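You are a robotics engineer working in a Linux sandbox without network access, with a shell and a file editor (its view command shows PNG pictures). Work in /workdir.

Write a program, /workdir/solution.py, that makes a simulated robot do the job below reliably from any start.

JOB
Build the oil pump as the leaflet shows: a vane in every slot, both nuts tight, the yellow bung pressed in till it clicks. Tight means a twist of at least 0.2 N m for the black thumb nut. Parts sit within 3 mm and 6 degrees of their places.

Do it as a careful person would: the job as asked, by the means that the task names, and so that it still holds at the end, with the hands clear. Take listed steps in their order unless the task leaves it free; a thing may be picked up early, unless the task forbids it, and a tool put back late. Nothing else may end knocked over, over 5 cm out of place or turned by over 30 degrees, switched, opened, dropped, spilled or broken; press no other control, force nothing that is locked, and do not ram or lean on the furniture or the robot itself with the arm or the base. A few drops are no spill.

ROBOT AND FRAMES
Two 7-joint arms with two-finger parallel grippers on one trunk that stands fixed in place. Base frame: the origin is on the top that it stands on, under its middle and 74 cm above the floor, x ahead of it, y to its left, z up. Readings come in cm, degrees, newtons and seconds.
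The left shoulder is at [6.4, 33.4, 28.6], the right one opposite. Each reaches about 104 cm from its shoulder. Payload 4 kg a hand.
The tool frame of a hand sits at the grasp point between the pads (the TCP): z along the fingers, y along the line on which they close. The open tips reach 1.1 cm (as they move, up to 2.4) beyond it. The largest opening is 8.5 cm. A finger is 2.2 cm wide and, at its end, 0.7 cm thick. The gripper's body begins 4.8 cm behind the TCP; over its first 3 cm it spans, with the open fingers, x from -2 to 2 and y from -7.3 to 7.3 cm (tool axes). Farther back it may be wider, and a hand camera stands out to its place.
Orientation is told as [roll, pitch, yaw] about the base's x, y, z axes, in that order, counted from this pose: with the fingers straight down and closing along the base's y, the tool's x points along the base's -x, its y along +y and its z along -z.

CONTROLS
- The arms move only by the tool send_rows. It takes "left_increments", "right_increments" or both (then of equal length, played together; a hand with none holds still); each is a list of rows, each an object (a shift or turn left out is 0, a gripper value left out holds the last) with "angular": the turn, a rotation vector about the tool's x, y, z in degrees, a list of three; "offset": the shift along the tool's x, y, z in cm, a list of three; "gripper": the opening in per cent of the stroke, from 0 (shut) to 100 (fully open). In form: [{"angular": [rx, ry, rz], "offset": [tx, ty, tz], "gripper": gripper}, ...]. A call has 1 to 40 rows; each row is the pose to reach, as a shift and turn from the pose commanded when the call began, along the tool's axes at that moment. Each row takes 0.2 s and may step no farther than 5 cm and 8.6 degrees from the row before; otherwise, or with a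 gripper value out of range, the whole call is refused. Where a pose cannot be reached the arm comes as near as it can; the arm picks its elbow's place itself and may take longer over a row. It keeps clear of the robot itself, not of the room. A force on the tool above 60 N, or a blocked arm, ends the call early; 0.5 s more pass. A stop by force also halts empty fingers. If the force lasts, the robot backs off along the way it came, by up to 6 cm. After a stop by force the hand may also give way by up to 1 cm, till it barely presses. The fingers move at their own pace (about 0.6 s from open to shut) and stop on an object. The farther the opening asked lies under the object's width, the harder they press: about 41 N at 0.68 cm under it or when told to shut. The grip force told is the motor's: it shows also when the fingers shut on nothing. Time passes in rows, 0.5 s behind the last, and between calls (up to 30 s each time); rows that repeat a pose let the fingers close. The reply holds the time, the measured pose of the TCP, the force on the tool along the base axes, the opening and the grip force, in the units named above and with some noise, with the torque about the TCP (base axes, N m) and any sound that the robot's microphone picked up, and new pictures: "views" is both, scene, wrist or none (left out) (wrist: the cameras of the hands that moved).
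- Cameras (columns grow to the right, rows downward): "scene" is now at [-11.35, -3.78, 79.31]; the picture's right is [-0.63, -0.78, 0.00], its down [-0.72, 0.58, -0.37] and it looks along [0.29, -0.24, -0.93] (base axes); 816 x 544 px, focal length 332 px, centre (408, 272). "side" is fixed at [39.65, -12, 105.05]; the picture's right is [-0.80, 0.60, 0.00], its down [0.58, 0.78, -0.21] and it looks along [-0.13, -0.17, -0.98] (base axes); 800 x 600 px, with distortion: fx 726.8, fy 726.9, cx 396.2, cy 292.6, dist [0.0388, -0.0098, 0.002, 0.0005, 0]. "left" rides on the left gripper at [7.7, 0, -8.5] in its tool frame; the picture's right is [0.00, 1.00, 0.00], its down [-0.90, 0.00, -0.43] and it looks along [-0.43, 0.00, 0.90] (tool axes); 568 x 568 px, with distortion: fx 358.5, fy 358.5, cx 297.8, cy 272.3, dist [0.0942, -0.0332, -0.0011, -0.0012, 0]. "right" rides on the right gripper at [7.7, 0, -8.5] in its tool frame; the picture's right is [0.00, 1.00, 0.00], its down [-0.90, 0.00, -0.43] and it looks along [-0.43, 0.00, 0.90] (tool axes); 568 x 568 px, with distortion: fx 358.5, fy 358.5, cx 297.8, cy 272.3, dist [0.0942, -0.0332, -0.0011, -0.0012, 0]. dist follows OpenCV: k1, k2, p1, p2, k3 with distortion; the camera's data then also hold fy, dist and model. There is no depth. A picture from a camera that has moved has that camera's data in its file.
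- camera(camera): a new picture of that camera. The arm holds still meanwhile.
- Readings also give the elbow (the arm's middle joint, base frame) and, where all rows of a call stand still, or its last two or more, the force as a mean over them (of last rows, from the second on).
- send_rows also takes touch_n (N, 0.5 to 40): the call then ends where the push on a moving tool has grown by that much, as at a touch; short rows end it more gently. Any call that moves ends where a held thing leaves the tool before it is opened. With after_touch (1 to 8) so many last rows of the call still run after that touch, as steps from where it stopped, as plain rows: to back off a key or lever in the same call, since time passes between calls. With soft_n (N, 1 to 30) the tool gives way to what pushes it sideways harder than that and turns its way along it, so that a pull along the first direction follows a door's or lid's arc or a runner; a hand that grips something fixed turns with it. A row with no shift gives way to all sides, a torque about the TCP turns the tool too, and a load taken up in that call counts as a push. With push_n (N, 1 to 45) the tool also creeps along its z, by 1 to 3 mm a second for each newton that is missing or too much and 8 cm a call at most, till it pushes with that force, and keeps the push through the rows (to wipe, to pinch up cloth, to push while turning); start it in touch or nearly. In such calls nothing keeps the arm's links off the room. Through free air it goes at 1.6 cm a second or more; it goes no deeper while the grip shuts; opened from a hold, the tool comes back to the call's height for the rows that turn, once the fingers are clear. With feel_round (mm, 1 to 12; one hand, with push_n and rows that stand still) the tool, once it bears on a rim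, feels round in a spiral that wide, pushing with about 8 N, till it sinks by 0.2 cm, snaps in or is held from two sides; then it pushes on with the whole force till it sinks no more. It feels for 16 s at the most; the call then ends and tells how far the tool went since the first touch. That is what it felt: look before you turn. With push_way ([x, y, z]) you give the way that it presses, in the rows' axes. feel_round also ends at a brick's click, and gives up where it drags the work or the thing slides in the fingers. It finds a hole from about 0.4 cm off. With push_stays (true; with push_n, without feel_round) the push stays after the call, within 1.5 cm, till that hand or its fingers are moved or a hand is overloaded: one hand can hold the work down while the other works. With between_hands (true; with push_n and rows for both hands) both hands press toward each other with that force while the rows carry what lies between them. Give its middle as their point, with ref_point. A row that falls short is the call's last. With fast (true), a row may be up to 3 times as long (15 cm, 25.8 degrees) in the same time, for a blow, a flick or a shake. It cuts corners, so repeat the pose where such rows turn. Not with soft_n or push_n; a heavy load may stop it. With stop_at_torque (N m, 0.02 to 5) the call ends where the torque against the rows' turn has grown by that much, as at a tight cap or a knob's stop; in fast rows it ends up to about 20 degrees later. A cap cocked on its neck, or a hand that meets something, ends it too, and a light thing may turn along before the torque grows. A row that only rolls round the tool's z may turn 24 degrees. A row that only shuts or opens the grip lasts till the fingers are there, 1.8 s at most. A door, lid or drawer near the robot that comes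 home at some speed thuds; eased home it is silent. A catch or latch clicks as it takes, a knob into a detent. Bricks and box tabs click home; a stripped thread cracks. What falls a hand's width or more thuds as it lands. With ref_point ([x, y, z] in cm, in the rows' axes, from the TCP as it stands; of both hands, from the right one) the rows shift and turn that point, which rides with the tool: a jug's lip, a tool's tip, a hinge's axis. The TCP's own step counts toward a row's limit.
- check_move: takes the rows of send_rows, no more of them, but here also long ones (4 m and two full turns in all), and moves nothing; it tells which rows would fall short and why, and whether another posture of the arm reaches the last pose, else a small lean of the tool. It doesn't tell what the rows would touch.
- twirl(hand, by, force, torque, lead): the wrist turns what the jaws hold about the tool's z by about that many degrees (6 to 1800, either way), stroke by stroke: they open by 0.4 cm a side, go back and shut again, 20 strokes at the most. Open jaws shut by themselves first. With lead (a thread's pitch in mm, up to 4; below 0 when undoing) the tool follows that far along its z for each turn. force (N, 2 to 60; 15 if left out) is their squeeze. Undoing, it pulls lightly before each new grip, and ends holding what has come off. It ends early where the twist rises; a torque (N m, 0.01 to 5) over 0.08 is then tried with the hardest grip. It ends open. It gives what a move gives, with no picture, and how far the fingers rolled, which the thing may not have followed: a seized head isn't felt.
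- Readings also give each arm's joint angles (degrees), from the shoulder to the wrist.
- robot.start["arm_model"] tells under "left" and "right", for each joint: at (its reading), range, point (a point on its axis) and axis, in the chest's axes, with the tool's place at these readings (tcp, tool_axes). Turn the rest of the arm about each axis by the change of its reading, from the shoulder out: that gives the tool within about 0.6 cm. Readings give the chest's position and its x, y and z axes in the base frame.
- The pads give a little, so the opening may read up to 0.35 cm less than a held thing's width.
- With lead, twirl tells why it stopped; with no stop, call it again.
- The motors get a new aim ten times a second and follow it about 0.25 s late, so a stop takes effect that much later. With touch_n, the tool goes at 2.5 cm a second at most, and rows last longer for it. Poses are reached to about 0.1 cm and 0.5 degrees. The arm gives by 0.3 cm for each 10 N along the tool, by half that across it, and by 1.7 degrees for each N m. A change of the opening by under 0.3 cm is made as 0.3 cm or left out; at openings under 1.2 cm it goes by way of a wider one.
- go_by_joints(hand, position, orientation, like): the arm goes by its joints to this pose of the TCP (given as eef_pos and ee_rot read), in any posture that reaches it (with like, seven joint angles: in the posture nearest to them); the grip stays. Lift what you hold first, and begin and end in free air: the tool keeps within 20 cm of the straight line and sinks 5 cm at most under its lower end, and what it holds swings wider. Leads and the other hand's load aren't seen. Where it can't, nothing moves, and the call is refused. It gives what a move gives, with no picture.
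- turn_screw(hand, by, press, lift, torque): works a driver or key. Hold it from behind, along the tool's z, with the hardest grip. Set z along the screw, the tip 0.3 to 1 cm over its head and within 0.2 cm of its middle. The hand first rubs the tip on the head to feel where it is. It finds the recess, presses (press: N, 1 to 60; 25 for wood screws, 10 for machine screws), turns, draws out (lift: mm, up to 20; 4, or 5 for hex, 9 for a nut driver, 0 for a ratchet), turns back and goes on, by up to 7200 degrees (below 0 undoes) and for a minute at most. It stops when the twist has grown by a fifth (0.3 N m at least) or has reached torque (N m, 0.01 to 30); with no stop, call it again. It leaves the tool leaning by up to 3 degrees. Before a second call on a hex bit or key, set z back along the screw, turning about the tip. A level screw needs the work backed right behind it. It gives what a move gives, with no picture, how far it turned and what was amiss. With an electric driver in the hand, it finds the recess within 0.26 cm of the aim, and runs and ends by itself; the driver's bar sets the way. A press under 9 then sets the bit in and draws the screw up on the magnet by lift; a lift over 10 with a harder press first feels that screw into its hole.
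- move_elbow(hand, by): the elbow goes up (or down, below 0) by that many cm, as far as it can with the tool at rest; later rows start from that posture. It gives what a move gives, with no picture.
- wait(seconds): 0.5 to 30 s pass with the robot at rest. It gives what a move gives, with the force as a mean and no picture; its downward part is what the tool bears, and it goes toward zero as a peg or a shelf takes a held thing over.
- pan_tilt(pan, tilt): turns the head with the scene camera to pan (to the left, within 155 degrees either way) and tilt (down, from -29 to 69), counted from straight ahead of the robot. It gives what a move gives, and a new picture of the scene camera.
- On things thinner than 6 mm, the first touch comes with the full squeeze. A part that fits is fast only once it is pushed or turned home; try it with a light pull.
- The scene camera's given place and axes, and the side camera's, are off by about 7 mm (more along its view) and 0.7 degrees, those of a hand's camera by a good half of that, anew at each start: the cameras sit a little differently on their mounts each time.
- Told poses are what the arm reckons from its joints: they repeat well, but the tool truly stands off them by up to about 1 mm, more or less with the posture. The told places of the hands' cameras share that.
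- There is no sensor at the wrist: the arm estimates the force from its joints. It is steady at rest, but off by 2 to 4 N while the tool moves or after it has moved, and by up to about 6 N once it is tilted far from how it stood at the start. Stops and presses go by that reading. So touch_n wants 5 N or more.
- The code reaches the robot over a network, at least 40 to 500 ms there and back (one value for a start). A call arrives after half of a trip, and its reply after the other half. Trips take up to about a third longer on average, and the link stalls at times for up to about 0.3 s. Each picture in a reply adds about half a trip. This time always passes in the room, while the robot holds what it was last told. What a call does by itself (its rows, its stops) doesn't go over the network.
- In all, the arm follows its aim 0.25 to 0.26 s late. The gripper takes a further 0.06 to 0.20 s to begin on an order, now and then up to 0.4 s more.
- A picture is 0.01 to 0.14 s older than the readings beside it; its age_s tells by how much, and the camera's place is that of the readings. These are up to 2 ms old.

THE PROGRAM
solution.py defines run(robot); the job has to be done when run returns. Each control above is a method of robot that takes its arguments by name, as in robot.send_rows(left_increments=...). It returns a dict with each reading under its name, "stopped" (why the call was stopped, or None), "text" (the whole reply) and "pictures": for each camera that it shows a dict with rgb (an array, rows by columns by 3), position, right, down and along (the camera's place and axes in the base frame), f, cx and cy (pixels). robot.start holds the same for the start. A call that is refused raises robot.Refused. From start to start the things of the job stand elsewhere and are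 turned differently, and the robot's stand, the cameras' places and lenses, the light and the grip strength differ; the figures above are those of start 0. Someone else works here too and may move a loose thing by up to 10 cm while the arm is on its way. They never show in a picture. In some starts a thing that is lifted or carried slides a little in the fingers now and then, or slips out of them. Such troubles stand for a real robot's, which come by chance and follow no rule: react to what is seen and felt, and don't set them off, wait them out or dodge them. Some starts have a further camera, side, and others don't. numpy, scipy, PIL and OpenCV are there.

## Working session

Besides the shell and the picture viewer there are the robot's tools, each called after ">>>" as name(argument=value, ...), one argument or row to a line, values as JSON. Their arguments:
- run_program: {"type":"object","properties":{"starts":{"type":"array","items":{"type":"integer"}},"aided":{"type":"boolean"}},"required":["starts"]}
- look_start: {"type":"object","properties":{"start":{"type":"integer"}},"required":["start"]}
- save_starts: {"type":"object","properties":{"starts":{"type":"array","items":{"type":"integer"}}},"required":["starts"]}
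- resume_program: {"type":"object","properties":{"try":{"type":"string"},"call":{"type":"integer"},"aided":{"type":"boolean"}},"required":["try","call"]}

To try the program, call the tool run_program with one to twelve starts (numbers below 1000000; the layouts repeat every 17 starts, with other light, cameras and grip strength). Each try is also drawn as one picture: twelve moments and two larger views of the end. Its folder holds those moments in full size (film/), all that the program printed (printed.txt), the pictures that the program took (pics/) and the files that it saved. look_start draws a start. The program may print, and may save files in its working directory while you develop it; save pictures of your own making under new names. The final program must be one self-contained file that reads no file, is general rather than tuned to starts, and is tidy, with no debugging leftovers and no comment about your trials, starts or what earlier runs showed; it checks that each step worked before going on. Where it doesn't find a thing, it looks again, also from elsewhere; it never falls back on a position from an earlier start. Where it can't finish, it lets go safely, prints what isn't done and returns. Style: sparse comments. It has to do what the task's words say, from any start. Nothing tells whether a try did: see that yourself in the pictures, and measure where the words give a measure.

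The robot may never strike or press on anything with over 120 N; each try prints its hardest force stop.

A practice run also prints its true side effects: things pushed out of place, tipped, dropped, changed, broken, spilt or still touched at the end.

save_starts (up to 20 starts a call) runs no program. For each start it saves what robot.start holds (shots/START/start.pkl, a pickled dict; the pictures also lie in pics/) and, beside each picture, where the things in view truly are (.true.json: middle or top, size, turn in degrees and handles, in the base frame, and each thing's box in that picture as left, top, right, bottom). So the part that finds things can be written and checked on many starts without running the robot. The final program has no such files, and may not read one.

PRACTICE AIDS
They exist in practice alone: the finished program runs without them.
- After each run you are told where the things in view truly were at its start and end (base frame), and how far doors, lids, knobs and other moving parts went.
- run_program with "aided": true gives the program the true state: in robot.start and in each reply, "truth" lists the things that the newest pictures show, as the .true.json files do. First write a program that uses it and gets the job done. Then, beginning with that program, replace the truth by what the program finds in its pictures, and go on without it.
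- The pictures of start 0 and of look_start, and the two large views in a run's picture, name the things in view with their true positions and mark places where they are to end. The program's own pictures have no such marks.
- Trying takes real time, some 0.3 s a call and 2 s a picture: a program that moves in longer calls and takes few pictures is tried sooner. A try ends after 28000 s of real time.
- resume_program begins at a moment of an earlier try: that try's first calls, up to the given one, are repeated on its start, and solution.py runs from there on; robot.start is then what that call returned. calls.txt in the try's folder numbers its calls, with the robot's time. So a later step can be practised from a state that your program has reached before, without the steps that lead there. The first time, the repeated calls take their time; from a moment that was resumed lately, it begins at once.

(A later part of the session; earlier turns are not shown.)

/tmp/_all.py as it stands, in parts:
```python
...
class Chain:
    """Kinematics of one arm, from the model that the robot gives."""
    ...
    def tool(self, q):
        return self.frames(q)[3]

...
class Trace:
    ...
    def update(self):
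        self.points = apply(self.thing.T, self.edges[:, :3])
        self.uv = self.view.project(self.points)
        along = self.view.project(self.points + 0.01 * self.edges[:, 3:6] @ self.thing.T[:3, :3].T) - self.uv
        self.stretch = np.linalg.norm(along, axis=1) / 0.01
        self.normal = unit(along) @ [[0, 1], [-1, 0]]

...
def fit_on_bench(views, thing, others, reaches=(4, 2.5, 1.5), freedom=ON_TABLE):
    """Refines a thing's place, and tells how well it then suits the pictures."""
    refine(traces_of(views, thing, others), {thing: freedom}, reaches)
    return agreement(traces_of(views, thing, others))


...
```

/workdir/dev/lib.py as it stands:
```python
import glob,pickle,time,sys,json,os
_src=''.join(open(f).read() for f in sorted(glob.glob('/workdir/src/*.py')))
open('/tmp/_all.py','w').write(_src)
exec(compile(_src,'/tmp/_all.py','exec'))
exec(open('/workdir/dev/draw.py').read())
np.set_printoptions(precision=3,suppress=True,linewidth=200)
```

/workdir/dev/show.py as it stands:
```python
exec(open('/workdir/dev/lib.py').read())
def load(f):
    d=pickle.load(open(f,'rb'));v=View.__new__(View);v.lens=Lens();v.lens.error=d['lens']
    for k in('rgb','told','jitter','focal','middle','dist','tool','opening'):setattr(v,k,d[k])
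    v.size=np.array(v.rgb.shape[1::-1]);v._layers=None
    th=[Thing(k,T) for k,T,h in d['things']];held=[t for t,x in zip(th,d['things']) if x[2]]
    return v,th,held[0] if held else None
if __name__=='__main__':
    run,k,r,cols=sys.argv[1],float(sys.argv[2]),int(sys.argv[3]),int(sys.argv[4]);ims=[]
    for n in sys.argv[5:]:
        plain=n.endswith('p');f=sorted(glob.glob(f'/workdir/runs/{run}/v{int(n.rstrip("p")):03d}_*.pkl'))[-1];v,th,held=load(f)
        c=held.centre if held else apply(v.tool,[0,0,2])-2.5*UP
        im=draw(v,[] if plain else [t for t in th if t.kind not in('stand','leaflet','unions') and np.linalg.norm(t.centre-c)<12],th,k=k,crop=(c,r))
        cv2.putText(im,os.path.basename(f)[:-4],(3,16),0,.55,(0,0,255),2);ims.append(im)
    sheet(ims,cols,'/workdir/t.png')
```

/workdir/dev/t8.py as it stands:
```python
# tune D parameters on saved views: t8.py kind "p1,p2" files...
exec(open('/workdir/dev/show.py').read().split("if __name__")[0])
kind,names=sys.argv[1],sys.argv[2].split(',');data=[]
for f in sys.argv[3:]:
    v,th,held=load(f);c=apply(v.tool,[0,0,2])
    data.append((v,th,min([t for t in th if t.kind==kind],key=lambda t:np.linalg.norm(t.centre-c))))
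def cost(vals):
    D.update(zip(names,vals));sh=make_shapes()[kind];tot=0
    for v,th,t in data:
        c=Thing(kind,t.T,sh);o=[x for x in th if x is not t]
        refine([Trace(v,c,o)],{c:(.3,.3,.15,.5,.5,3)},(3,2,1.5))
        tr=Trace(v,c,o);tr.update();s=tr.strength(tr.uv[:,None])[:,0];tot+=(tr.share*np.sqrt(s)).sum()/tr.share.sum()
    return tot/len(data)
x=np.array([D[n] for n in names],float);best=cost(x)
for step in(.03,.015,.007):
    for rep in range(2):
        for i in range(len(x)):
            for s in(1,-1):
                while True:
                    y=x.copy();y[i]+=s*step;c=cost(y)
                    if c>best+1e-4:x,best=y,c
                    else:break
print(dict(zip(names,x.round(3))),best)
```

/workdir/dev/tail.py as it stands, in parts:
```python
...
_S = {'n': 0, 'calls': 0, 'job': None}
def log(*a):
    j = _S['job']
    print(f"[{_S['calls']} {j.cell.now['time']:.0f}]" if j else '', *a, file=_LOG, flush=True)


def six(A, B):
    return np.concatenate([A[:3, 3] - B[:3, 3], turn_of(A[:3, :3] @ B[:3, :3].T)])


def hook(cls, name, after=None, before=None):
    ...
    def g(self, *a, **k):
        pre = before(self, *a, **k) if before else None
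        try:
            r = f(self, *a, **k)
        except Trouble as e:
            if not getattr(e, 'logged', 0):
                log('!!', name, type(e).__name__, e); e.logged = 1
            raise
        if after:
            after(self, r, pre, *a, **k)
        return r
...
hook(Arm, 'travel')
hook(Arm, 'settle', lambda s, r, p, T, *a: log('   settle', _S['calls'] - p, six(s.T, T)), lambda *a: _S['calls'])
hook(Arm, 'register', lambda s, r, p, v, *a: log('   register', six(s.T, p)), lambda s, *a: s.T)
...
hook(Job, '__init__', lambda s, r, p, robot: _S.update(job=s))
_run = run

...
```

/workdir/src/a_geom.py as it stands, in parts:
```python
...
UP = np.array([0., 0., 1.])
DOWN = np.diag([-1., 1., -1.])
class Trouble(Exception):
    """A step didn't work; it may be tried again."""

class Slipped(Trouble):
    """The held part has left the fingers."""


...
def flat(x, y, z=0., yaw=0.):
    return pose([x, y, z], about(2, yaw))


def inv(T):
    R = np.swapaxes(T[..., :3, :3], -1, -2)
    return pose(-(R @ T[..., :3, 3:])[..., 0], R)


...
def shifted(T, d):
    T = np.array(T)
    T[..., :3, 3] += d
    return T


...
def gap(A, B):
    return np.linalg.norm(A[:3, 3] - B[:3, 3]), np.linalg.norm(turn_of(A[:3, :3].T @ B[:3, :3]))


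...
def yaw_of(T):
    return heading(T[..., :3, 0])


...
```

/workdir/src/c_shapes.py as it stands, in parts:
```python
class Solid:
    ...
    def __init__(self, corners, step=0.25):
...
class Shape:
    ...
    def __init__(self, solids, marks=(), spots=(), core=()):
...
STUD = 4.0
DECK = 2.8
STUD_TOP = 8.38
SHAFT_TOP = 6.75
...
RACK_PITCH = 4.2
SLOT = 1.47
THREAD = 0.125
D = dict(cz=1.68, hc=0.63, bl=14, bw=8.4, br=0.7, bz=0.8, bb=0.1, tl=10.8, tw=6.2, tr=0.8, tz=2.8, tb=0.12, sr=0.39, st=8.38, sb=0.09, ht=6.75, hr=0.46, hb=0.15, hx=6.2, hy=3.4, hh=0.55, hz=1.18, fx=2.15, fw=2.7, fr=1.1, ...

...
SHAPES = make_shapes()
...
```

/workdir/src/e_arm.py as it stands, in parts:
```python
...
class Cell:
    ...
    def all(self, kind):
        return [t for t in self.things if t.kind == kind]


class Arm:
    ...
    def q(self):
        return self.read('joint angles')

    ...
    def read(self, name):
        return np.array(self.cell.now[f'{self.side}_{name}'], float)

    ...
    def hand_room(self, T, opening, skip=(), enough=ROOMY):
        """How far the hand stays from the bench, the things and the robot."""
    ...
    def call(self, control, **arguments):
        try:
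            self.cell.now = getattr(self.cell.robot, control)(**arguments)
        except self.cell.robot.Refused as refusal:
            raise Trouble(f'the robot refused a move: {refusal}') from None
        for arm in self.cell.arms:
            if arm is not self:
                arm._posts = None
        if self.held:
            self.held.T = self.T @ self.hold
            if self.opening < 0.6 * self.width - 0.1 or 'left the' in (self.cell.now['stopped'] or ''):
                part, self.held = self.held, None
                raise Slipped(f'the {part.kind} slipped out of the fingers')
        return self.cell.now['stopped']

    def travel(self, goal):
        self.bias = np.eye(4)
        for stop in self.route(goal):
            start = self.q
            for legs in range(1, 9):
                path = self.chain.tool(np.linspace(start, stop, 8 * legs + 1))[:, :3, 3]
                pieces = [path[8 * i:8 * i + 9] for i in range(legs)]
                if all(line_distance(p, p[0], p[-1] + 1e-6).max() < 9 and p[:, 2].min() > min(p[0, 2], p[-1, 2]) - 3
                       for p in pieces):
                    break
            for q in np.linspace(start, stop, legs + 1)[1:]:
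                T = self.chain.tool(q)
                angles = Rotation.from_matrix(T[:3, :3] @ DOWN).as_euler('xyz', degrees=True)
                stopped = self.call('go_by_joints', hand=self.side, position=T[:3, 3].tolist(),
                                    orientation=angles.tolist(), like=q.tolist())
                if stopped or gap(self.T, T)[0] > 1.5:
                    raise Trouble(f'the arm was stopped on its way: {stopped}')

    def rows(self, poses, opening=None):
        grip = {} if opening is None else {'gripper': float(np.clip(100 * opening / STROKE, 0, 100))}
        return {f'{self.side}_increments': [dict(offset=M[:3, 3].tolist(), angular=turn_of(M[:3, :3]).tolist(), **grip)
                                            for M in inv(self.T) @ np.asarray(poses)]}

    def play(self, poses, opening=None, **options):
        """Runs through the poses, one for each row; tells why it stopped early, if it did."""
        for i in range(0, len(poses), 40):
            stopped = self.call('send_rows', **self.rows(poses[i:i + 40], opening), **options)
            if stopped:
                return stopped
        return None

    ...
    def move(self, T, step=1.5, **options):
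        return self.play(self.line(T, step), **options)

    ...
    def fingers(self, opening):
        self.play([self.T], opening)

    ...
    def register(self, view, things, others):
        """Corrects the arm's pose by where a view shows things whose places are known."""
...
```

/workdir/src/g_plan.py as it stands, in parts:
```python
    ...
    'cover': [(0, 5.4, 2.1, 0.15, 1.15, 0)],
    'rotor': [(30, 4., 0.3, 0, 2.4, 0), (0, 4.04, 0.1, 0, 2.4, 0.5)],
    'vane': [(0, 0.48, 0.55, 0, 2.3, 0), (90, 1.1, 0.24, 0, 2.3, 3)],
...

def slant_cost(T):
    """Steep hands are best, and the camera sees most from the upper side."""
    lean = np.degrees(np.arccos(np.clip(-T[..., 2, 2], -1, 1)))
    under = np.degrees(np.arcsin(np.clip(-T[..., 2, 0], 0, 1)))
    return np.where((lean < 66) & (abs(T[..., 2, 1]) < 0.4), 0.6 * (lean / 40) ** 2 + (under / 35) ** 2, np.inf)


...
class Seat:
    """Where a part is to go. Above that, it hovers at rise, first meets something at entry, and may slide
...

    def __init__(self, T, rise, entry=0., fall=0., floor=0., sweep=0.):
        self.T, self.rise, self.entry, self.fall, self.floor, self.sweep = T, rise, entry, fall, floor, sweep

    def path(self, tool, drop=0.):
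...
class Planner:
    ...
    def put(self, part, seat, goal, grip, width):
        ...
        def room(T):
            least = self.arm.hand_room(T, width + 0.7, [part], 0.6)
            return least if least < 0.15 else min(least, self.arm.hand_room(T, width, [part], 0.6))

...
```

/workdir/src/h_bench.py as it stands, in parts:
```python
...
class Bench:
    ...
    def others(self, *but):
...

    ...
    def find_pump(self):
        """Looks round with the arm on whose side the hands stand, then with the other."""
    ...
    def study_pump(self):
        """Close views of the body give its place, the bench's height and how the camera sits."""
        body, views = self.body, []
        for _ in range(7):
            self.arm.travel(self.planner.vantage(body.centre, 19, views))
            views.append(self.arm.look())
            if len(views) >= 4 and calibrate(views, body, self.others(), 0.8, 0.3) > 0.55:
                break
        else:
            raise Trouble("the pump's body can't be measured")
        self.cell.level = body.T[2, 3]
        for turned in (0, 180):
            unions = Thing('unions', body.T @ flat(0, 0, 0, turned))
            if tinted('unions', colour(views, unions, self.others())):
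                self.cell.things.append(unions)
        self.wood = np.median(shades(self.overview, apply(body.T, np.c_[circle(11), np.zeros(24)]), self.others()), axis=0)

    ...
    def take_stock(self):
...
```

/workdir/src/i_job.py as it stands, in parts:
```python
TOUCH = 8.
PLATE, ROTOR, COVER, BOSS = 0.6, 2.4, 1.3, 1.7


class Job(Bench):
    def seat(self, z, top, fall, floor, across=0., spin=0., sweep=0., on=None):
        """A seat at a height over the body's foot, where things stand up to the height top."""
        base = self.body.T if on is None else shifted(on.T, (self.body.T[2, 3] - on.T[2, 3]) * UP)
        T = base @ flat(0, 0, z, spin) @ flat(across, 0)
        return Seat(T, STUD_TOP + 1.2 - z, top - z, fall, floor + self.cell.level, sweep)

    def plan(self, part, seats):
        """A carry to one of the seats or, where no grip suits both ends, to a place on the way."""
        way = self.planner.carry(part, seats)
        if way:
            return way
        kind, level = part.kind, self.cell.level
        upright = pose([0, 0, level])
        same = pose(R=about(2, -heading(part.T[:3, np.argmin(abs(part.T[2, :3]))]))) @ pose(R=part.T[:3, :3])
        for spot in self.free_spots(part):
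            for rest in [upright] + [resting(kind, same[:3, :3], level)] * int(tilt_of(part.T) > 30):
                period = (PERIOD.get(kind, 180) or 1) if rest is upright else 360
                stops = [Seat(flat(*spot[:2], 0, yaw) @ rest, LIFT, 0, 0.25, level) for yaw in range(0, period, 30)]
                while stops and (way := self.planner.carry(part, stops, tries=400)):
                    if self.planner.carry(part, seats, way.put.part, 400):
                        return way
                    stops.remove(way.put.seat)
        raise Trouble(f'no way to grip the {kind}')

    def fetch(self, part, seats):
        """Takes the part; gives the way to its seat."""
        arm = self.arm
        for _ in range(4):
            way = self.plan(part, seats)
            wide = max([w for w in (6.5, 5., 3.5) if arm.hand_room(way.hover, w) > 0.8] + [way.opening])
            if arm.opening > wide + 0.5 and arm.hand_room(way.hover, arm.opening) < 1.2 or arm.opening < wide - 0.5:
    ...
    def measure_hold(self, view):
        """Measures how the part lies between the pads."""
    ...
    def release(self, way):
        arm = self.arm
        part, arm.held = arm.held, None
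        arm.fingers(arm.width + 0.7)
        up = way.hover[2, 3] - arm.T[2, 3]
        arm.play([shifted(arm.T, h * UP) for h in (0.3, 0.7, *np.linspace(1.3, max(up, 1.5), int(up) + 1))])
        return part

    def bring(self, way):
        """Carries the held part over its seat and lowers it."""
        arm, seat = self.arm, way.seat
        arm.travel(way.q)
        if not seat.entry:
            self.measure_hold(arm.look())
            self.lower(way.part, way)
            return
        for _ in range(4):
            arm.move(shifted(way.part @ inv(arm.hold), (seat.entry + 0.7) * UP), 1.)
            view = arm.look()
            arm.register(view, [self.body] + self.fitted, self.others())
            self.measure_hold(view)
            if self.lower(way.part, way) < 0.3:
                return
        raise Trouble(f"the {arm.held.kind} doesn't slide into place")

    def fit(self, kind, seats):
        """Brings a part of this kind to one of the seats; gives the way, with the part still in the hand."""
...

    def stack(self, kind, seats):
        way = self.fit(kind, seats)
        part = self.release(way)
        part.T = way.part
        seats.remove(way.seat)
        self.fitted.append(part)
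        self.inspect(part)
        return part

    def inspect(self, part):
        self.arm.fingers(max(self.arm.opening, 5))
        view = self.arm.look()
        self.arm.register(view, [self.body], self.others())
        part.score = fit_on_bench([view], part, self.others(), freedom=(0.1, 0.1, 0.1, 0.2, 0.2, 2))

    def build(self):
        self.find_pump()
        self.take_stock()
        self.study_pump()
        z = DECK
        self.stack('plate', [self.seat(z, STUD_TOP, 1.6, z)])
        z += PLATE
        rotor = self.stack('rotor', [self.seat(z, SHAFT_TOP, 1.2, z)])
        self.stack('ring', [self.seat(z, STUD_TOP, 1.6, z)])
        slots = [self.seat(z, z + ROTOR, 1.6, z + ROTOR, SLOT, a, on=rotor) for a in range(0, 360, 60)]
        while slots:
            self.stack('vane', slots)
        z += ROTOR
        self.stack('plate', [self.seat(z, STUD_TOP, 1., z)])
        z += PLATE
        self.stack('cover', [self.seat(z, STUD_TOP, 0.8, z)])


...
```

```bash
cd /workdir; python3 - <<'E'
import re
s=open('src/c_shapes.py').read()
s=s.replace('rr=2.02, sw=0.275, si=0.9, rx=0.585','rr=2.0, sw=0.3, si=0.9, rx=0.63').replace('SLOT = 1.47','SLOT = 1.53')
open('src/c_shapes.py','w').write(s)

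s=open('src/g_plan.py').read()
s=s.replace("(0, 4.04, 0.1, 0, 2.4, 0.5)","(0, 3.96, 0.1, 0, 2.4, 0.5)")
s=s.replace("""def slant_cost(T):""","""def slack_opening(width):
    return max(width + 0.7, 1.3)


def slant_cost(T):""")
s=s.replace("self.arm.hand_room(T, width + 0.7, [part], 0.6)","self.arm.hand_room(T, slack_opening(width), [part], 0.6)")
s=s.replace("""    def __init__(self, T, rise, entry=0., fall=0., floor=0., sweep=0.):
        self.T, self.rise, self.entry, self.fall, self.floor, self.sweep = T, rise, entry, fall, floor, sweep
""","""    def __init__(self, T, rise, entry=0., fall=0., floor=0., sweep=0., on=None):
        self.T, self.rise, self.entry, self.fall, self.floor, self.sweep = T, rise, entry, fall, floor, sweep
        self.on = on
""")
open('src/g_plan.py','w').write(s)

s=open('src/e_arm.py').read()
old=s[s.index("            for q in np.linspace(start, stop, legs + 1)[1:]:"):s.index("    def rows(self")]
new='''            for q in np.linspace(start, stop, legs + 1)[1:]:
                self.leg(q)

    def leg(self, q, splits=2):
        """Goes straight to a posture; if the robot refuses that, in shorter legs, and lastly in rows."""
        T = self.chain.tool(q)
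        angles = Rotation.from_matrix(T[:3, :3] @ DOWN).as_euler('xyz', degrees=True)
        try:
            stopped = self.call('go_by_joints', hand=self.side, position=T[:3, 3].tolist(),
                                orientation=angles.tolist(), like=q.tolist())
        except Refusal:
            if splits:
                self.leg((self.q + q) / 2, splits - 1)
                return self.leg(q, splits - 1)
            stopped = self.play(self.chain.tool(np.linspace(self.q, q, int(abs(q - self.q).sum() / 4) + 2)[1:]))
        if stopped or gap(self.T, T)[0] > 1.5:
            raise Trouble(f'the arm was stopped on its way: {stopped}')

'''
s=s.replace(old,new).replace("raise Trouble(f'the robot refused a move: {refusal}') from None","raise Refusal(f'the robot refused a move: {refusal}') from None")
open('src/e_arm.py','w').write(s)

s=open('src/a_geom.py').read()
s=s.replace('''class Slipped(Trouble):''','''class Refusal(Trouble):
    """The robot wouldn't make a move."""


class Slipped(Trouble):''')
open('src/a_geom.py','w').write(s)

s=open('src/h_bench.py').read()
s=s.replace("""        self.cell.level = body.T[2, 3]
""","""        self.cell.level = body.T[2, 3]
        for thing in self.cell.things[1:]:
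            thing.T = shifted(thing.T, self.cell.level * UP)
""")
open('src/h_bench.py','w').write(s)

s=open('src/i_job.py').read()
s=s.replace(s[s.index("TOUCH = 8."):s.index("    def plan(self")],'''TOUCH = 8.
PLATE, ROTOR, COVER, BOSS = 0.6, 2.4, 1.3, 1.7
ORDER = ['plate', 'rotor', 'ring', *['vane'] * 6, 'plate', 'cover', 'nut', 'nut', 'bung']


class Job(Bench):
    def seat(self, z, top, fall, floor, across=0., spin=0., sweep=0., on=None):
        """A seat at a height over the body's foot, where things stand up to the height top."""
        base = self.body.T if on is None else flat(*on.T[:2, 3], self.cell.level, yaw_of(on.T))
        T = base @ flat(0, 0, z, spin) @ flat(across, 0)
        return Seat(T, max(STUD_TOP, top) + 1.3 - z, top - z, fall, floor + self.cell.level, sweep, on)

    def seats(self, kind):
        """The free seats for the next part."""
        done = {t.kind: t for t in self.fitted}
        low, high = DECK + PLATE, DECK + PLATE + ROTOR
        top = high + PLATE + COVER
        if kind == 'plate':
            z = high if done else DECK
            return [self.seat(z, STUD_TOP, 1.6 - 0.6 * bool(done), z)]
        if kind == 'rotor':
            return [self.seat(low, SHAFT_TOP, 1.2, low)]
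        if kind == 'ring':
            return [self.seat(low, STUD_TOP, 1.6, low)]
        if kind == 'cover':
            return [self.seat(high + PLATE, STUD_TOP, 0.8, high + PLATE)]
        if kind == 'bung':
            return [self.seat(top + 0.4 - 1, top + 0.4, 0, top + 0.4, on=done['cover'])]
        if kind == 'vane':
            seats = [self.seat(low, high, 1.6, high, SLOT, a, on=done['rotor']) for a in range(0, 360, 60)]
        else:
            seats = [self.seat(STUD_TOP - 0.3, STUD_TOP, 0, top + 0.1, STUD, a, 80) for a in (0, 180)]
        return [s for s in seats if all(np.linalg.norm((t.T - s.T)[:2, 3]) > 0.7 for t in self.fitted if t.kind == kind)]

''')
s=s.replace("arm.fingers(arm.width + 0.7)","arm.fingers(slack_opening(arm.width))")
s=s.replace("""            arm.register(view, [self.body] + self.fitted, self.others())
            self.measure_hold(view)
""","""            arm.register(view, [self.body] + self.fitted, self.others())
            if seat.on:
                before = seat.on.T
                fit_on_bench([view], seat.on, self.others(), (2.5, 1.5), (0.05, 0.05, 0.005, 0.01, 0.01, 3))
                way.part = seat.on.T @ inv(before) @ way.part
            self.measure_hold(view)
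""")
s=s.replace(s[s.index("    def stack(self"):s.index("    def inspect(self")],'''    def stack(self, kind):
        way = self.fit(kind, self.seats(kind))
        part = self.release(way)
        part.T = way.part
        self.fitted.append(part)
        self.inspect(part)
        return part

''')
s=s.replace(s[s.index("    def build(self"):],'''    def survey(self):
        self.find_pump()
        self.take_stock()
        self.study_pump()

    def assemble(self):
        while len(self.fitted) < 11:
            self.stack(ORDER[len(self.fitted)])


def run(robot):
    job = Job(robot)
    job.survey()
    job.assemble()
''')
open('src/i_job.py','w').write(s)

s=open('dev/tail.py').read()
s=s.replace("""                log('!!', name, type(e).__name__, e); e.logged = 1""","""                log('!!', name, type(e).__name__, e, *([k.get('position'), np.array(k.get('like')), 'from', self.q, self.T[:3, 3]] if isinstance(e, Refusal) else [])); e.logged = 1""")
s=s.replace(s[s.index("_run = run"):],'''

class _P(pickle.Pickler):
    def persistent_id(self, o):
        if isinstance(o, type) and globals().get(o.__name__) is o:
            return 'class', o.__name__
        if o is _S['job'].cell.robot:
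            return 'robot', 0
        if o is _S['job'].cell.now:
            return 'now', 0
        if isinstance(o, Shape):
            for k, v in SHAPES.items():
                if v is o:
                    return 'shape', k


def checkpoint(j, *a, **k):
    for v in j.overview:
        v._layers = None
    _P(open(f'state{_S["calls"]:04d}.pkl', 'wb')).dump((j, _S['calls'], _S['n']))
    log('== checkpoint', _S['calls'], *[x for x in a if isinstance(x, str)])


hook(Job, 'stack', None, checkpoint)
_run = run


def _resume(robot, path):
    class U(pickle.Unpickler):
        def persistent_load(self, p):
            return {'class': globals().get(p[1]), 'robot': robot, 'now': robot.start, 'shape': SHAPES.get(p[1])}[p[0]]
    j, _S['calls'], _S['n'] = U(open(path, 'rb')).load()
    _S['job'] = j
    globals().get('experiment', Job.assemble)(j)


def run(robot):
    try:
        if 'RESUME' in globals():
            _resume(robot, RESUME)
        else:
            _run(robot)
    except Exception:
        log(traceback.format_exc())
        print('EXC', traceback.format_exc().splitlines()[-1])
    log('end cpu', round(time.process_time()))
''')
s=s.replace("hook(Arm, 'settle', lambda s, r, p, T, *a: log('   settle', _S['calls'] - p, six(s.T, T)), lambda *a: _S['calls'])",
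"""hook(Arm, 'move', lambda s, r, p, T, *a, **k: _S.setdefault('errs', []).append(six(s.T, T)[:3].round(3)))
hook(Arm, 'settle', lambda s, r, p, T, *a: log('   settle', p, *_S['errs'], six(s.T, T)[3:]), lambda s, T, *a: _S.update(errs=[]) or six(s.T, T)[:3])""")
open('dev/tail.py','w').write(s)
E
cat dev/mk.sh; dev/mk.sh dev/tail.py; python3 -c "exec(open('dev/lib.py').read()); c=Chain(*(lambda s:(s['arm_model']['left'],s['chest position']))(pickle.load(open('shots/0/start.pkl','rb'))));print(c.upper,c.fore,c.hand,c.side,c.shoulder)"
```

```text
#!/bin/bash
# builds solution.py from src plus optional extra files
cd /workdir
python3 - "$@" <<'PY'
import sys,glob
parts=[open(f).read().strip('\n') for f in sorted(glob.glob('src/*.py'))+sys.argv[1:]]
open('solution.py','w').write('\n\n\n'.join(parts)+'\n')
PY
python3 -c "import ast;ast.parse(open('solution.py').read())" && wc -l solution.py
1845 solution.py
42.07641694593116 31.432045464090365 30.9500112107321 (np.float64(1.1764918148989807), np.float64(-1.313788252717842)) [ 6.01 33.   28.57]
```

>>> run_program(
  starts=[3,14],
)

```text
start 3: the program ran to its end; ended at 313 s after 152 calls; force stops 0; side effects: pump vane is still touched; picture: runs/008_start3/film.png
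truly, at the start (base frame, cm): port plate middle [15.0, 77.5, 2.2], turned -90.0 degrees; port plate middle [24.0, 77.5, 2.2], turned -90.0 degrees; pump rotor middle [6.9, 44.1, 1.2], turned 118.0 degrees; cam ring middle [3.8, 69.3, 1.2], turned 104.0 degrees; pump vane middle [16.5, 30.2, 1.8], turned 0.0 degrees; pump vane middle [16.5, 26.0, 1.8], turned 0.0 degrees; pump vane middle [16.5, 21.8, 1.8], turned 0.0 degrees; pump vane middle [24.0, 30.2, 1.8], turned 0.0 degrees; pump vane middle [24.0, 26.0, 1.8], turned 0.0 degrees; pump vane middle [24.0, 21.8, 1.8], turned 0.0 degrees; pump cover middle [19.7, 13.3, 0.9], turned 77.0 degrees; black thumb nut middle [16.7, 63.5, 0.8], turned -114.0 degrees; black thumb nut middle [33.3, 29.9, 0.8], turned 135.0 degrees; priming bung middle [13.4, 27.1, 1.0], turned -116.0 degrees; pen pot middle [52.0, 13.0, 4.9], turned -90.0 degrees; pump leaflet middle [40.7, 60.6, 13.3], turned -96.0 degrees
truly, at the end (base frame, cm): port plate middle [18.6, 51.0, 3.1], turned 90.0 degrees; port plate middle [24.0, 77.5, 2.2], turned -90.0 degrees; pump rotor middle [18.5, 51.0, 4.6], turned 150.0 degrees; cam ring middle [18.5, 51.0, 4.6], turned -90.0 degrees; pump vane middle [16.5, 30.2, 1.8], turned 0.0 degrees; pump vane middle [16.5, 26.0, 1.8], turned 0.0 degrees; pump vane middle [19.8, 50.3, 6.9], turned -30.0 degrees; pump vane middle [24.0, 30.2, 1.8], turned 0.0 degrees; pump vane middle [24.0, 26.0, 1.8], turned 0.0 degrees; pump vane middle [24.0, 21.8, 1.8], turned 0.0 degrees; pump cover middle [19.7, 13.3, 0.9], turned 77.0 degrees; black thumb nut middle [16.7, 63.5, 0.8], turned -114.0 degrees; black thumb nut middle [33.3, 29.9, 0.8], turned 135.0 degrees; priming bung middle [13.4, 27.1, 1.0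], turned -116.0 degrees; pump leaflet middle [40.7, 60.6, 13.3], turned -96.0 degrees; box leaflet middle [44.9, -25.0, 13.3], turned -90.0 degrees
truly, parts that move: spares box left side turns from 90 (shut) to 0 (open) degrees: 0 at the start, 0 to 0 on the way, 0 at the end; spares box inner wall turns from 90 (shut) to 0 (open) degrees: 0 at the start, 0 to 0 on the way, 0 at the end; spares box wall top turns from 90 (shut) to 0 (open) degrees: -0 at the start, -0 to -0 on the way, -0 at the end
EXC <run_path>.Trouble: the vane doesn't slide into place

start 14: the program ran to its end; ended at 180 s after 90 calls; force stops 0; side effects: none; picture: runs/008_start14/film.png
truly, at the start (base frame, cm): port plate middle [20.0, -62.5, 2.2], turned 90.0 degrees; port plate middle [11.0, -62.5, 2.2], turned 90.0 degrees; pump rotor middle [29.4, -56.0, 1.2], turned -79.0 degrees; cam ring middle [24.4, -37.5, 1.2], turned 127.0 degrees; pump vane middle [18.5, -15.2, 1.8], turned -180.0 degrees; pump vane middle [18.5, -11.0, 1.8], turned -180.0 degrees; pump vane middle [18.5, -6.8, 1.8], turned -180.0 degrees; pump vane middle [11.0, -15.2, 1.8], turned -180.0 degrees; pump vane middle [11.0, -11.0, 1.8], turned -180.0 degrees; pump vane middle [11.0, -6.8, 1.8], turned -180.0 degrees; pump cover middle [9.9, -45.6, 0.9], turned 136.0 degrees; black thumb nut middle [35.3, -40.5, 0.8], turned 76.0 degrees; black thumb nut middle [35.3, -26.8, 0.8], turned -150.0 degrees; priming bung middle [15.6, -22.4, 1.0], turned 67.0 degrees
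truly, at the end (base frame, cm): port plate middle [20.0, -62.5, 2.2], turned 90.0 degrees; port plate middle [16.5, -36.0, 3.1], turned 90.0 degrees; pump rotor middle [16.5, -36.0, 4.6], turned 150.0 degrees; cam ring middle [24.4, -37.5, 1.2], turned 127.0 degrees; pump vane middle [18.5, -15.2, 1.8], turned -180.0 degrees; pump vane middle [18.5, -11.0, 1.8], turned -180.0 degrees; pump vane middle [18.5, -6.8, 1.8], turned -180.0 degrees; pump vane middle [11.0, -15.2, 1.8], turned -180.0 degrees; pump vane middle [11.0, -11.0, 1.8], turned -180.0 degrees; pump vane middle [11.0, -6.8, 1.8], turned -180.0 degrees; pump cover middle [9.9, -45.6, 0.9], turned 136.0 degrees; black thumb nut middle [35.3, -40.5, 0.8], turned 76.0 degrees; black thumb nut middle [35.3, -26.8, 0.8], turned -150.0 degrees; priming bung middle [15.6, -22.4, 1.0], turned 67.0 degrees; pump leaflet middle [-11.2, -31.2, 13.3], turned 87.0 degrees; spares box right side middle [30.9, 33.3, 0.2], turned to 0.0 degrees (shut 90.0, open 0.0)
truly, parts that move: spares box right side turns from 90 (shut) to 0 (open) degrees: 0 at the start, 0 to 0 on the way, 0 at the end; spares box right front ear turns from 90 (shut) to 0 (open) degrees: -0 at the start, -0 to -0 on the way, -0 at the end; spares box inner wall turns from 90 (shut) to 0 (open) degrees: 0 at the start, 0 to 0 on the way, 0 at the end
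EXC <run_path>.Trouble: the fingers met something beside the ring
```

```bash
cd /workdir; cat > dev/lg.sh <<'E'
#!/bin/bash
# lg.sh RUN [from-pattern]
grep -v '^  \|^Trace\|^$' /workdir/runs/$1/log.txt | sed -n "/${2:-study}/,\$p" | sed 's/np.float64//g;s/array//g;s/  */ /g;s/\[ /[/g;s/ \]/]/g' | cut -c1-${3:-230}
E
chmod +x dev/lg.sh; dev/lg.sh 008_start3 'plan rotor'; dev/lg.sh 008_start14 'plan rotor'
```

```text
[54 128] plan rotor final cost 3.2 lean 35 drop 0.00 open 5.36 cpu 1
[57 134] confirm 14 rotor True 0.62 [-0.1 -0.03 0.06 0.02 0.03 0.22]
[64 144] settle [-0.03 -0.02 -0.08] [-0.02 0.01 0.03] [0.08 0.05 0.02] [-0.02 0. 0.01] [-0.01 0. 0.01] [-0.01 -0.03 -0.14]
[66 148] held rotor 4.03 32.0 [-0. 0. 0.01 0. 0. 0.]
[70 154] register [-0. 0. -0.06 -0.01 0.02 -0.02]
[70 154] hold 15 0.58 [0.08 -0.05 -0.08 0.93 0.51 0.8] y -0.05
[74 158] settle [-0.04 0.01 0.43] [0.04 0.05 0.06] [0.04 0.02 -0.02] [-0.09 -0.04 0.03] [0. -0. -0.02] [0.17 0.07 -0.11]
[75 164] lower 0.14 [-1.1 2. 3.6]
[79 170] register [-0.03 -0.03 0.02 -0.03 0.05 0.04]
[79 170] inspect 16 rotor None 0.74 [0.04 0. -0.09 0. -0.03 0.41]
[79 170] == checkpoint 79 ring
[79 170] plan ring final cost 1.2 lean 15 drop 0.00 open 6.80 cpu 0
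[83 187] confirm 17 ring True 0.61 [-0.12 -0.14 -0.07 -0.04 -0. 0.35]
[90 196] settle [-0.06 0.03 -0.] [0.02 0.06 0.02] [0.02 -0.05 0.01] [-0. 0.04 -0.02] [-0. -0.08 -0.] [-0.11 0.17 0.1]
[92 200] held ring 5.36 32.9 [0.09 0. 0.03 0. 0.06 0.]
[96 217] register [-0.02 -0. -0.02 0. 0.01 -0.02]
[96 217] hold 18 0.55 [-0.02 -0.07 -0.08 -0.02 -1.02 0.44] y -0.07
[100 221] settle [0.01 0.02 0.49] [0.05 0.06 -0.] [-0.03 -0.03 0.01] [-0.04 -0.06 -0.] [0.04 0.04 -0.05] [0.06 0.05 -0.29]
[101 228] lower 0.09 [-0.5 0.1 -4.9]
[105 234] register [-0. 0. -0.01 -0.01 0.04 0.03]
[105 234] inspect 19 ring None 0.71 [0.01 -0. -0.07 0. -0. 0.22]
[105 234] == checkpoint 105 vane
[105 234] plan vane final cost 4.7 lean 30 drop 1.05 open 1.88 cpu 2
[108 242] confirm 20 vane True 0.73 [-0.08 0.13 -0. -0.01 0. 0.12]
[115 252] settle [-0.05 -0.05 0.05] [-0.02 -0.06 0.05] [0.07 0.06 -0.03] [-0.07 0.03 -0.05] [-0.03 -0.08 0.07] [0.01 -0.11 0.01]
[117 255] held vane 0.53 30.8 [-0.02 0. 0.06 0. 0.11 0.]
[119 257] !! call Refusal the robot refused a move: it found no way there; nothing moved [20.508455281593932, 49.958231743934405, 16.765892775000392] [-10.39 15.34 10. 129.3 23.67 58.04 -146.57] from [2.5 26.5 -25.7 133.3 -3.4 49.
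[120 257] !! call Refusal the robot refused a move: it found no way there; nothing moved [22.57927657588197, 35.49129423242008, 12.340385747716724] [-3.95 20.92 -7.85 131.3 10.14 53.67 3.97] from [2.5 26.5 -25.7 133.3 -3.4 49.3 15
[126 279] register [0.02 0.01 -0.01 0.01 0.01 0.03]
[126 279] hold 21 0.69 [-0.11 -0. 0.02 0. -4.91 -0.] y -0.0
[130 284] settle [-0.16 0.1 0.4] [-0.03 -0.01 0.03] [-0.01 -0.05 0.02] [0. 0.05 -0.01] [0.01 0.04 -0.] [-0.4 0.13 -0.16]
[131 286] call send_rows stopped: stopped in row 9 (left hand): the force on the tool changed by as much as was asked; the commanded pose now lies on the row's line, as far along as the tool got [] F [2.3 0.9 -0.3] M [-0.27 0.23 0
[131 286] lower 1.1 [2.3 0.9 -0.3]
[133 288] register [-0.01 0.01 -0. 0.01 0.02 0.03]
[133 288] hold 22 0.52 [-0.04 0. -0.02 -0. -0.73 0.] y -0.0
[137 292] settle [-0.06 -0.05 0.51] [0. 0.12 -0.07] [0.01 -0.01 -0.] [0. -0.01 -0.01] [0.01 -0.01 -0.02] [-0.21 0.13 0.13]
[138 295] call send_rows stopped: stopped in row 10 (left hand): the force on the tool changed by as much as was asked; the commanded pose now lies on the row's line, as far along as the tool got [] F [3.7 -0.4 0.] M [-0.15 0.58 0
[138 295] lower 1.09 [3.7 -0.4 0.]
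[140 296] register [0.04 -0.01 -0.03 0.04 0.02 -0.]
[140 296] hold 23 0.73 [-0.02 -0. 0.07 0. -0.01 -0.] y -0.0
[144 301] settle [-0.01 -0.03 0.41] [-0.03 0.07 -0.09] [0.02 -0.05 0.03] [-0.04 0.06 0.03] [0.02 -0.04 0.02] [-0.17 0.15 0.31]
[145 304] call send_rows stopped: stopped in row 10 (left hand): the force on the tool changed by as much as was asked; the commanded pose now lies on the row's line, as far along as the tool got [] F [4.2 2. 0.7] M [-0.17 0.55 0.
[145 304] lower 0.99 [4.2 2. 0.7]
[147 305] register [-0.04 -0.01 0.01 0. 0.01 -0.01]
[147 305] hold 24 0.57 [-0.04 -0. -0. -0. 0.13 0.] y -0.0
[151 310] settle [-0.05 -0.03 0.43] [0.02 0.04 0.03] [0.04 0.02 -0.04] [-0.04 -0.02 -0.02] [0.04 0.04 0.06] [0.03 -0.15 0.09]
[152 312] call send_rows stopped: stopped in row 10 (left hand): the force on the tool changed by as much as was asked; the commanded pose now lies on the row's line, as far along as the tool got [] F [2.7 1.2 -0.9] M [-0.21 0.26 
[152 312] lower 0.99 [2.7 1.2 -0.9]
[152 312] !! stack Trouble the vane doesn't slide into place
[152 312] Traceback (most recent call last):
<run_path>.Trouble: the vane doesn't slide into place
[152 312] end cpu 15
[50 101] plan rotor final cost 4.6 lean 40 drop 0.00 open 5.36 cpu 1
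[55 122] confirm 14 rotor True 0.69 [-0.22 0.03 0.01 0.01 0.01 0.55]
[62 130] settle [0.05 -0. 0.02] [0.01 0.09 0.05] [-0.07 -0.02 0.03] [0.04 -0. -0.03] [0.01 -0.03 0.02] [-0.01 -0.01 0.14]
[64 133] held rotor 4.03 35.2 [0.01 0. 0. 0. -0. 0.]
[66 135] !! call Refusal the robot refused a move: it found no way there; nothing moved [21.273162175349995, -38.05852223755366, 15.747446062608844] [-82.06 25.05 -30. 131.59 -13.58 59.42 151.4] from [-10.6 36.7 9.6 106.3 32.1 63.
[68 144] !! call Refusal the robot refused a move: it found no way there; nothing moved [21.273162175349995, -38.05852223755366, 15.747446062608844] [-82.06 25.05 -30. 131.59 -13.58 59.42 151.4] from [-45.4 30.8 -9.1 119. 9. 61.2 
[73 156] register [0.01 0.02 0.02 0. -0.03 0.02]
[73 156] hold 15 0.62 [-0.04 -0.02 0.12 0.27 0.33 0.06] y -0.02
[77 159] settle [0.03 0.04 0.27] [0.03 0.08 0.1] [-0.02 -0.07 -0.05] [-0.05 -0.05 0.01] [0.03 0.09 0.] [0.13 0.52 0.09]
[78 164] lower 0.03 [-4.4 -0.6 -0.3]
[82 170] register [-0. -0. 0.03 0.01 -0.01 -0.03]
[82 170] inspect 16 rotor None 0.72 [0.02 -0.03 -0.04 -0. 0.01 0.11]
[82 170] == checkpoint 82 ring
[82 170] plan ring final cost 3.3 lean 45 drop 0.00 open 6.80 cpu 0
[86 175] confirm 17 ring True 0.68 [-0.11 -0.05 -0.04 0.01 0.01 -0.32]
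[89 179] call send_rows stopped: stopped in row 8 (right hand): the force on the tool changed by as much as was asked; the commanded pose now lies on the row's line, as far along as the tool got [] F [-2.5 -4.5 1.5] M [-0.03 -0.34
[90 180] !! fetch Trouble the fingers met something beside the ring
[90 180] Traceback (most recent call last):
<run_path>.Trouble: the fingers met something beside the ring
[90 180] end cpu 14
```

```bash
cd /workdir; python3 dev/show.py 008_start3 3 250 2 21 21p 23 23p
```

```text
(no output)
```

View /workdir/t.png

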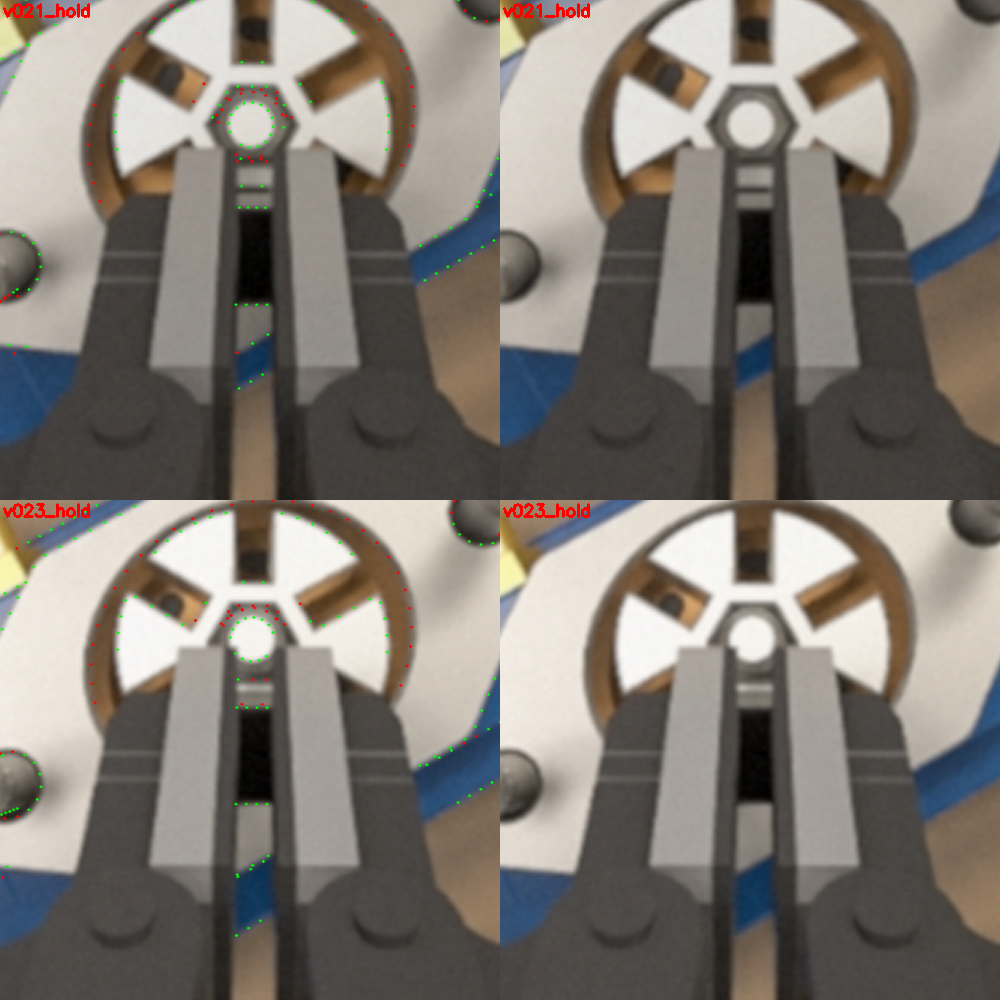

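```bash
cd /workdir; cat > dev/x1.py <<'E'
RESUME = '/workdir/runs/008_start3/state0105.pkl'


def experiment(j):
    a = j.arm
    a.bias = np.eye(4)
    T0 = a.T
    cmd = np.zeros(3)

    def go(d, n=1, tag=''):
        nonlocal cmd
        d = np.array(d, float)
        rows = [dict(offset=(a.T[:3, :3].T @ d * min(1, (i + 1) / n)).tolist()) for i in range(n)]
        a.call('send_rows', left_increments=rows)
        cmd = cmd + d
        log(tag, d, 'err', (a.T[:3, 3] - T0[:3, 3] - cmd).round(3) * 10, six(a.T, T0)[3:], a.q, a.read('wrist_force'))
    log(j.cell.now['text'])
    for _ in range(3):
        go((0, 0, 0))
    a.call('wait', seconds=2)
    log('wait', (a.T[:3, 3] - T0[:3, 3]) * 10)
    for _ in range(5):
        go((0.03, 0, 0))
    for _ in range(5):
        go((-0.03, 0, 0))
    for _ in range(4):
        go((0, 0, 0.3))
    for _ in range(4):
        go((0, 0, -0.3))
    for _ in range(3):
        go((0, 0, 1), 4)
        go((0, 0, -1), 4)
E
dev/mk.sh dev/tail.py dev/x1.py
```

```text
1879 solution.py
```

>>> resume_program(
  try="008_start3",
  call=105,
)

```text
start 3: the program ran to its end; ended at 269 s after 28 calls; force stops 0; side effects: none; picture: runs/009_start3/film.png
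truly, at the start (base frame, cm): port plate middle [15.0, 77.5, 2.2], turned -90.0 degrees; port plate middle [24.0, 77.5, 2.2], turned -90.0 degrees; pump rotor middle [6.9, 44.1, 1.2], turned 118.0 degrees; cam ring middle [3.8, 69.3, 1.2], turned 104.0 degrees; pump vane middle [16.5, 30.2, 1.8], turned 0.0 degrees; pump vane middle [16.5, 26.0, 1.8], turned 0.0 degrees; pump vane middle [16.5, 21.8, 1.8], turned 0.0 degrees; pump vane middle [24.0, 30.2, 1.8], turned 0.0 degrees; pump vane middle [24.0, 26.0, 1.8], turned 0.0 degrees; pump vane middle [24.0, 21.8, 1.8], turned 0.0 degrees; pump cover middle [19.7, 13.3, 0.9], turned 77.0 degrees; black thumb nut middle [16.7, 63.5, 0.8], turned -114.0 degrees; black thumb nut middle [33.3, 29.9, 0.8], turned 135.0 degrees; priming bung middle [13.4, 27.1, 1.0], turned -116.0 degrees; pen pot middle [52.0, 13.0, 4.9], turned -90.0 degrees; pump leaflet middle [40.7, 60.6, 13.3], turned -96.0 degrees
truly, at the end (base frame, cm): port plate middle [18.6, 51.0, 3.1], turned 90.0 degrees; port plate middle [24.0, 77.5, 2.2], turned -90.0 degrees; pump rotor middle [18.5, 51.0, 4.6], turned 150.0 degrees; cam ring middle [18.5, 51.0, 4.6], turned -90.0 degrees; pump vane middle [16.5, 30.2, 1.8], turned 0.0 degrees; pump vane middle [16.5, 26.0, 1.8], turned 0.0 degrees; pump vane middle [16.5, 21.8, 1.8], turned 0.0 degrees; pump vane middle [24.0, 30.2, 1.8], turned 0.0 degrees; pump vane middle [24.0, 26.0, 1.8], turned 0.0 degrees; pump vane middle [24.0, 21.8, 1.8], turned 0.0 degrees; pump cover middle [19.7, 13.3, 0.9], turned 77.0 degrees; black thumb nut middle [16.7, 63.5, 0.8], turned -114.0 degrees; black thumb nut middle [33.3, 29.9, 0.8], turned 135.0 degrees; priming bung middle [13.4, 27.1, 1.0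], turned -116.0 degrees; pump leaflet middle [40.7, 60.6, 13.3], turned -96.0 degrees; box leaflet middle [44.9, -25.0, 13.3], turned -90.0 degrees
truly, parts that move: spares box left side turns from 90 (shut) to 0 (open) degrees: 0 at the start, 0 to 0 on the way, 0 at the end; spares box inner wall turns from 90 (shut) to 0 (open) degrees: 0 at the start, 0 to 0 on the way, 0 at the end
```

```bash
cd /workdir; dev/lg.sh 009_start3 . 400
```

```text
[105 234] taken
[106 235] [0. 0. 0.] err [0. 0. 0.1] [0. 0. 0.] [-73.6 18.2 -10.2 129.6 -5.5 47. 157.3] [0.1 0.3 -0.2]
[107 236] [0. 0. 0.] err [0. 0. 0.] [0. 0. 0.] [-73.6 18.2 -10.2 129.6 -5.5 47. 157.3] [0. 0.3 -0.3]
[108 237] [0. 0. 0.] err [0. 0. 0.] [0. 0. 0.] [-73.6 18.2 -10.2 129.6 -5.5 47. 157.3] [0.1 0.3 -0.3]
[109 240] wait [0. 0. 0.]
[110 241] [0.03 0. 0.] err [-0.3 0. 0.] [0. 0. 0.] [-73.6 18.2 -10.2 129.6 -5.5 47. 157.3] [0.2 0.3 -0.2]
[111 242] [0.03 0. 0.] err [0.1 0.4 -0.1] [0. 0. 0.] [-73.4 18.3 -10.3 129.5 -5.5 47. 157.1] [-0.5 0.9 -0.3]
[112 243] [0.03 0. 0.] err [-0.2 0.4 -0.2] [0. 0. 0.] [-73.5 18.3 -10.3 129.5 -5.6 47. 157.1] [-0.5 0.9 -0.3]
[113 244] [0.03 0. 0.] err [-0.5 0.4 -0.2] [0. 0. 0.] [-73.5 18.3 -10.3 129.5 -5.6 47. 157.1] [-0.5 0.8 -0.3]
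[114 245] [0.03 0. 0.] err [-0.8 0.4 -0.2] [0. 0. 0.] [-73.5 18.3 -10.3 129.5 -5.6 47. 157.1] [-0.5 0.8 -0.1]
[115 246] [-0.03 0. 0.] err [-0.5 0.4 -0.2] [0. 0. 0.] [-73.5 18.3 -10.3 129.5 -5.6 47. 157.1] [-0.5 0.9 -0.3]
[116 247] [-0.03 0. 0.] err [-0.2 0.4 -0.2] [0. 0. 0.] [-73.5 18.3 -10.3 129.5 -5.6 47. 157.1] [-0.6 0.9 -0.2]
[117 248] [-0.03 0. 0.] err [0.1 0.4 -0.2] [0. 0. 0.] [-73.5 18.3 -10.3 129.5 -5.6 47. 157.1] [-0.5 0.9 -0.3]
[118 250] [-0.03 0. 0.] err [0.4 0.4 -0.2] [-0. 0. 0.1] [-73.5 18.3 -10.3 129.5 -5.6 47. 157.1] [-0.5 0.9 -0.2]
[119 251] [-0.03 0. 0.] err [-0.2 0.1 -0.2] [-0. 0. 0.1] [-73.6 18.2 -10.2 129.6 -5.5 47. 157.3] [-0.1 0.6 -0.4]
[120 252] [0. 0. 0.3] err [-0.7 0.5 -0.6] [-0. 0. 0.1] [-73.7 17.8 -10.2 129.4 -5.5 47.6 157.4] [0.2 0.3 -0.2]
[121 253] [0. 0. 0.3] err [0.2 0.7 -0.4] [0. 0. 0.] [-73.6 17.4 -10.3 129.1 -5.6 48.3 157.2] [-0.2 0.4 -0.3]
[122 254] [0. 0. 0.3] err [0.1 0.2 -0.1] [-0. 0. 0.1] [-73.7 16.9 -10.3 128.9 -5.6 49.1 157.2] [-0.2 0.6 -0.7]
[123 255] [0. 0. 0.3] err [0.2 0.7 -0.2] [-0. 0. 0.1] [-73.7 16.4 -10.3 128.6 -5.6 49.7 157.2] [0. 0.8 -0.3]
[124 256] [0. 0. -0.3] err [0.1 0.4 -0.4] [-0.1 -0. 0.] [-73.7 17. -10.3 128.9 -5.6 49. 157.2] [0.2 1.4 0.3]
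[125 257] [0. 0. -0.3] err [0.1 0.4 -0.5] [0. 0. 0.] [-73.6 17.4 -10.3 129.1 -5.6 48.3 157.2] [-0.6 0.7 0.5]
[126 258] [0. 0. -0.3] err [-0.1 0. -0.6] [-0.1 -0. 0.] [-73.6 17.9 -10.3 129.3 -5.6 47.7 157.3] [-0.8 0.2 0.1]
[127 259] [0. 0. -0.3] err [0. 0.7 -0.4] [0. 0. 0.] [-73.6 18.3 -10.2 129.6 -5.5 47. 157.3] [-0.5 0.7 0.4]
[128 260] [0. 0. 1.] err [-0.2 -0.1 -0.4] [-0. 0. 0.1] [-73.7 16.7 -10.3 128.9 -5.6 49.1 157.2] [-1. 0.4 -0.9]
[129 262] [0. 0. -1.] err [0. 0. 0.] [0. 0. 0.] [-73.6 18.2 -10.3 129.6 -5.5 47. 157.2] [-0.9 0.5 0.7]
[130 264] [0. 0. 1.] err [-0.3 0.5 0.] [-0. 0. 0.1] [-73.8 16.7 -10.3 128.8 -5.6 49.3 157.3] [-0.6 1. 0.9]
[131 265] [0. 0. -1.] err [0. 0.4 -0.5] [0. 0. 0.] [-73.6 18.3 -10.3 129.6 -5.5 47. 157.3] [0.3 1.3 1.8]
[132 267] [0. 0. 1.] err [-0.1 0.1 -0.4] [-0. 0. 0.1] [-73.7 16.7 -10.3 128.8 -5.6 49.2 157.2] [0.8 0.1 -0.4]
[133 268] [0. 0. -1.] err [0.1 0.4 -0.2] [0. 0. 0.] [-73.6 18.2 -10.3 129.6 -5.5 47. 157.3] [-0.5 0.7 0.8]
[133 268] end cpu 1
```

```bash
cd /workdir; head -30 runs/009_start3/log.txt | cut -c1-250 | grep -v '^\[1[0-9][0-9] 2[0-9]*\] *\['; python3 dev/t8.py ring fx,fw,fr,ra,rw,rh runs/008_start3/v01[789]* runs/008_start14/v017* runs/008_start3/v02[13]*;  python3 dev/show.py 008_start3 1.5 250 2 17 18 19 15
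```

```text
[105 234] taken
[109 240] wait [0. 0. 0.]
[133 268] end cpu 1
{'fx': np.float64(2.09), 'fw': np.float64(2.7), 'fr': np.float64(1.085), 'ra': np.float64(2.532), 'rw': np.float64(2.185), 'rh': np.float64(0.522)} 6.671930153671991
```

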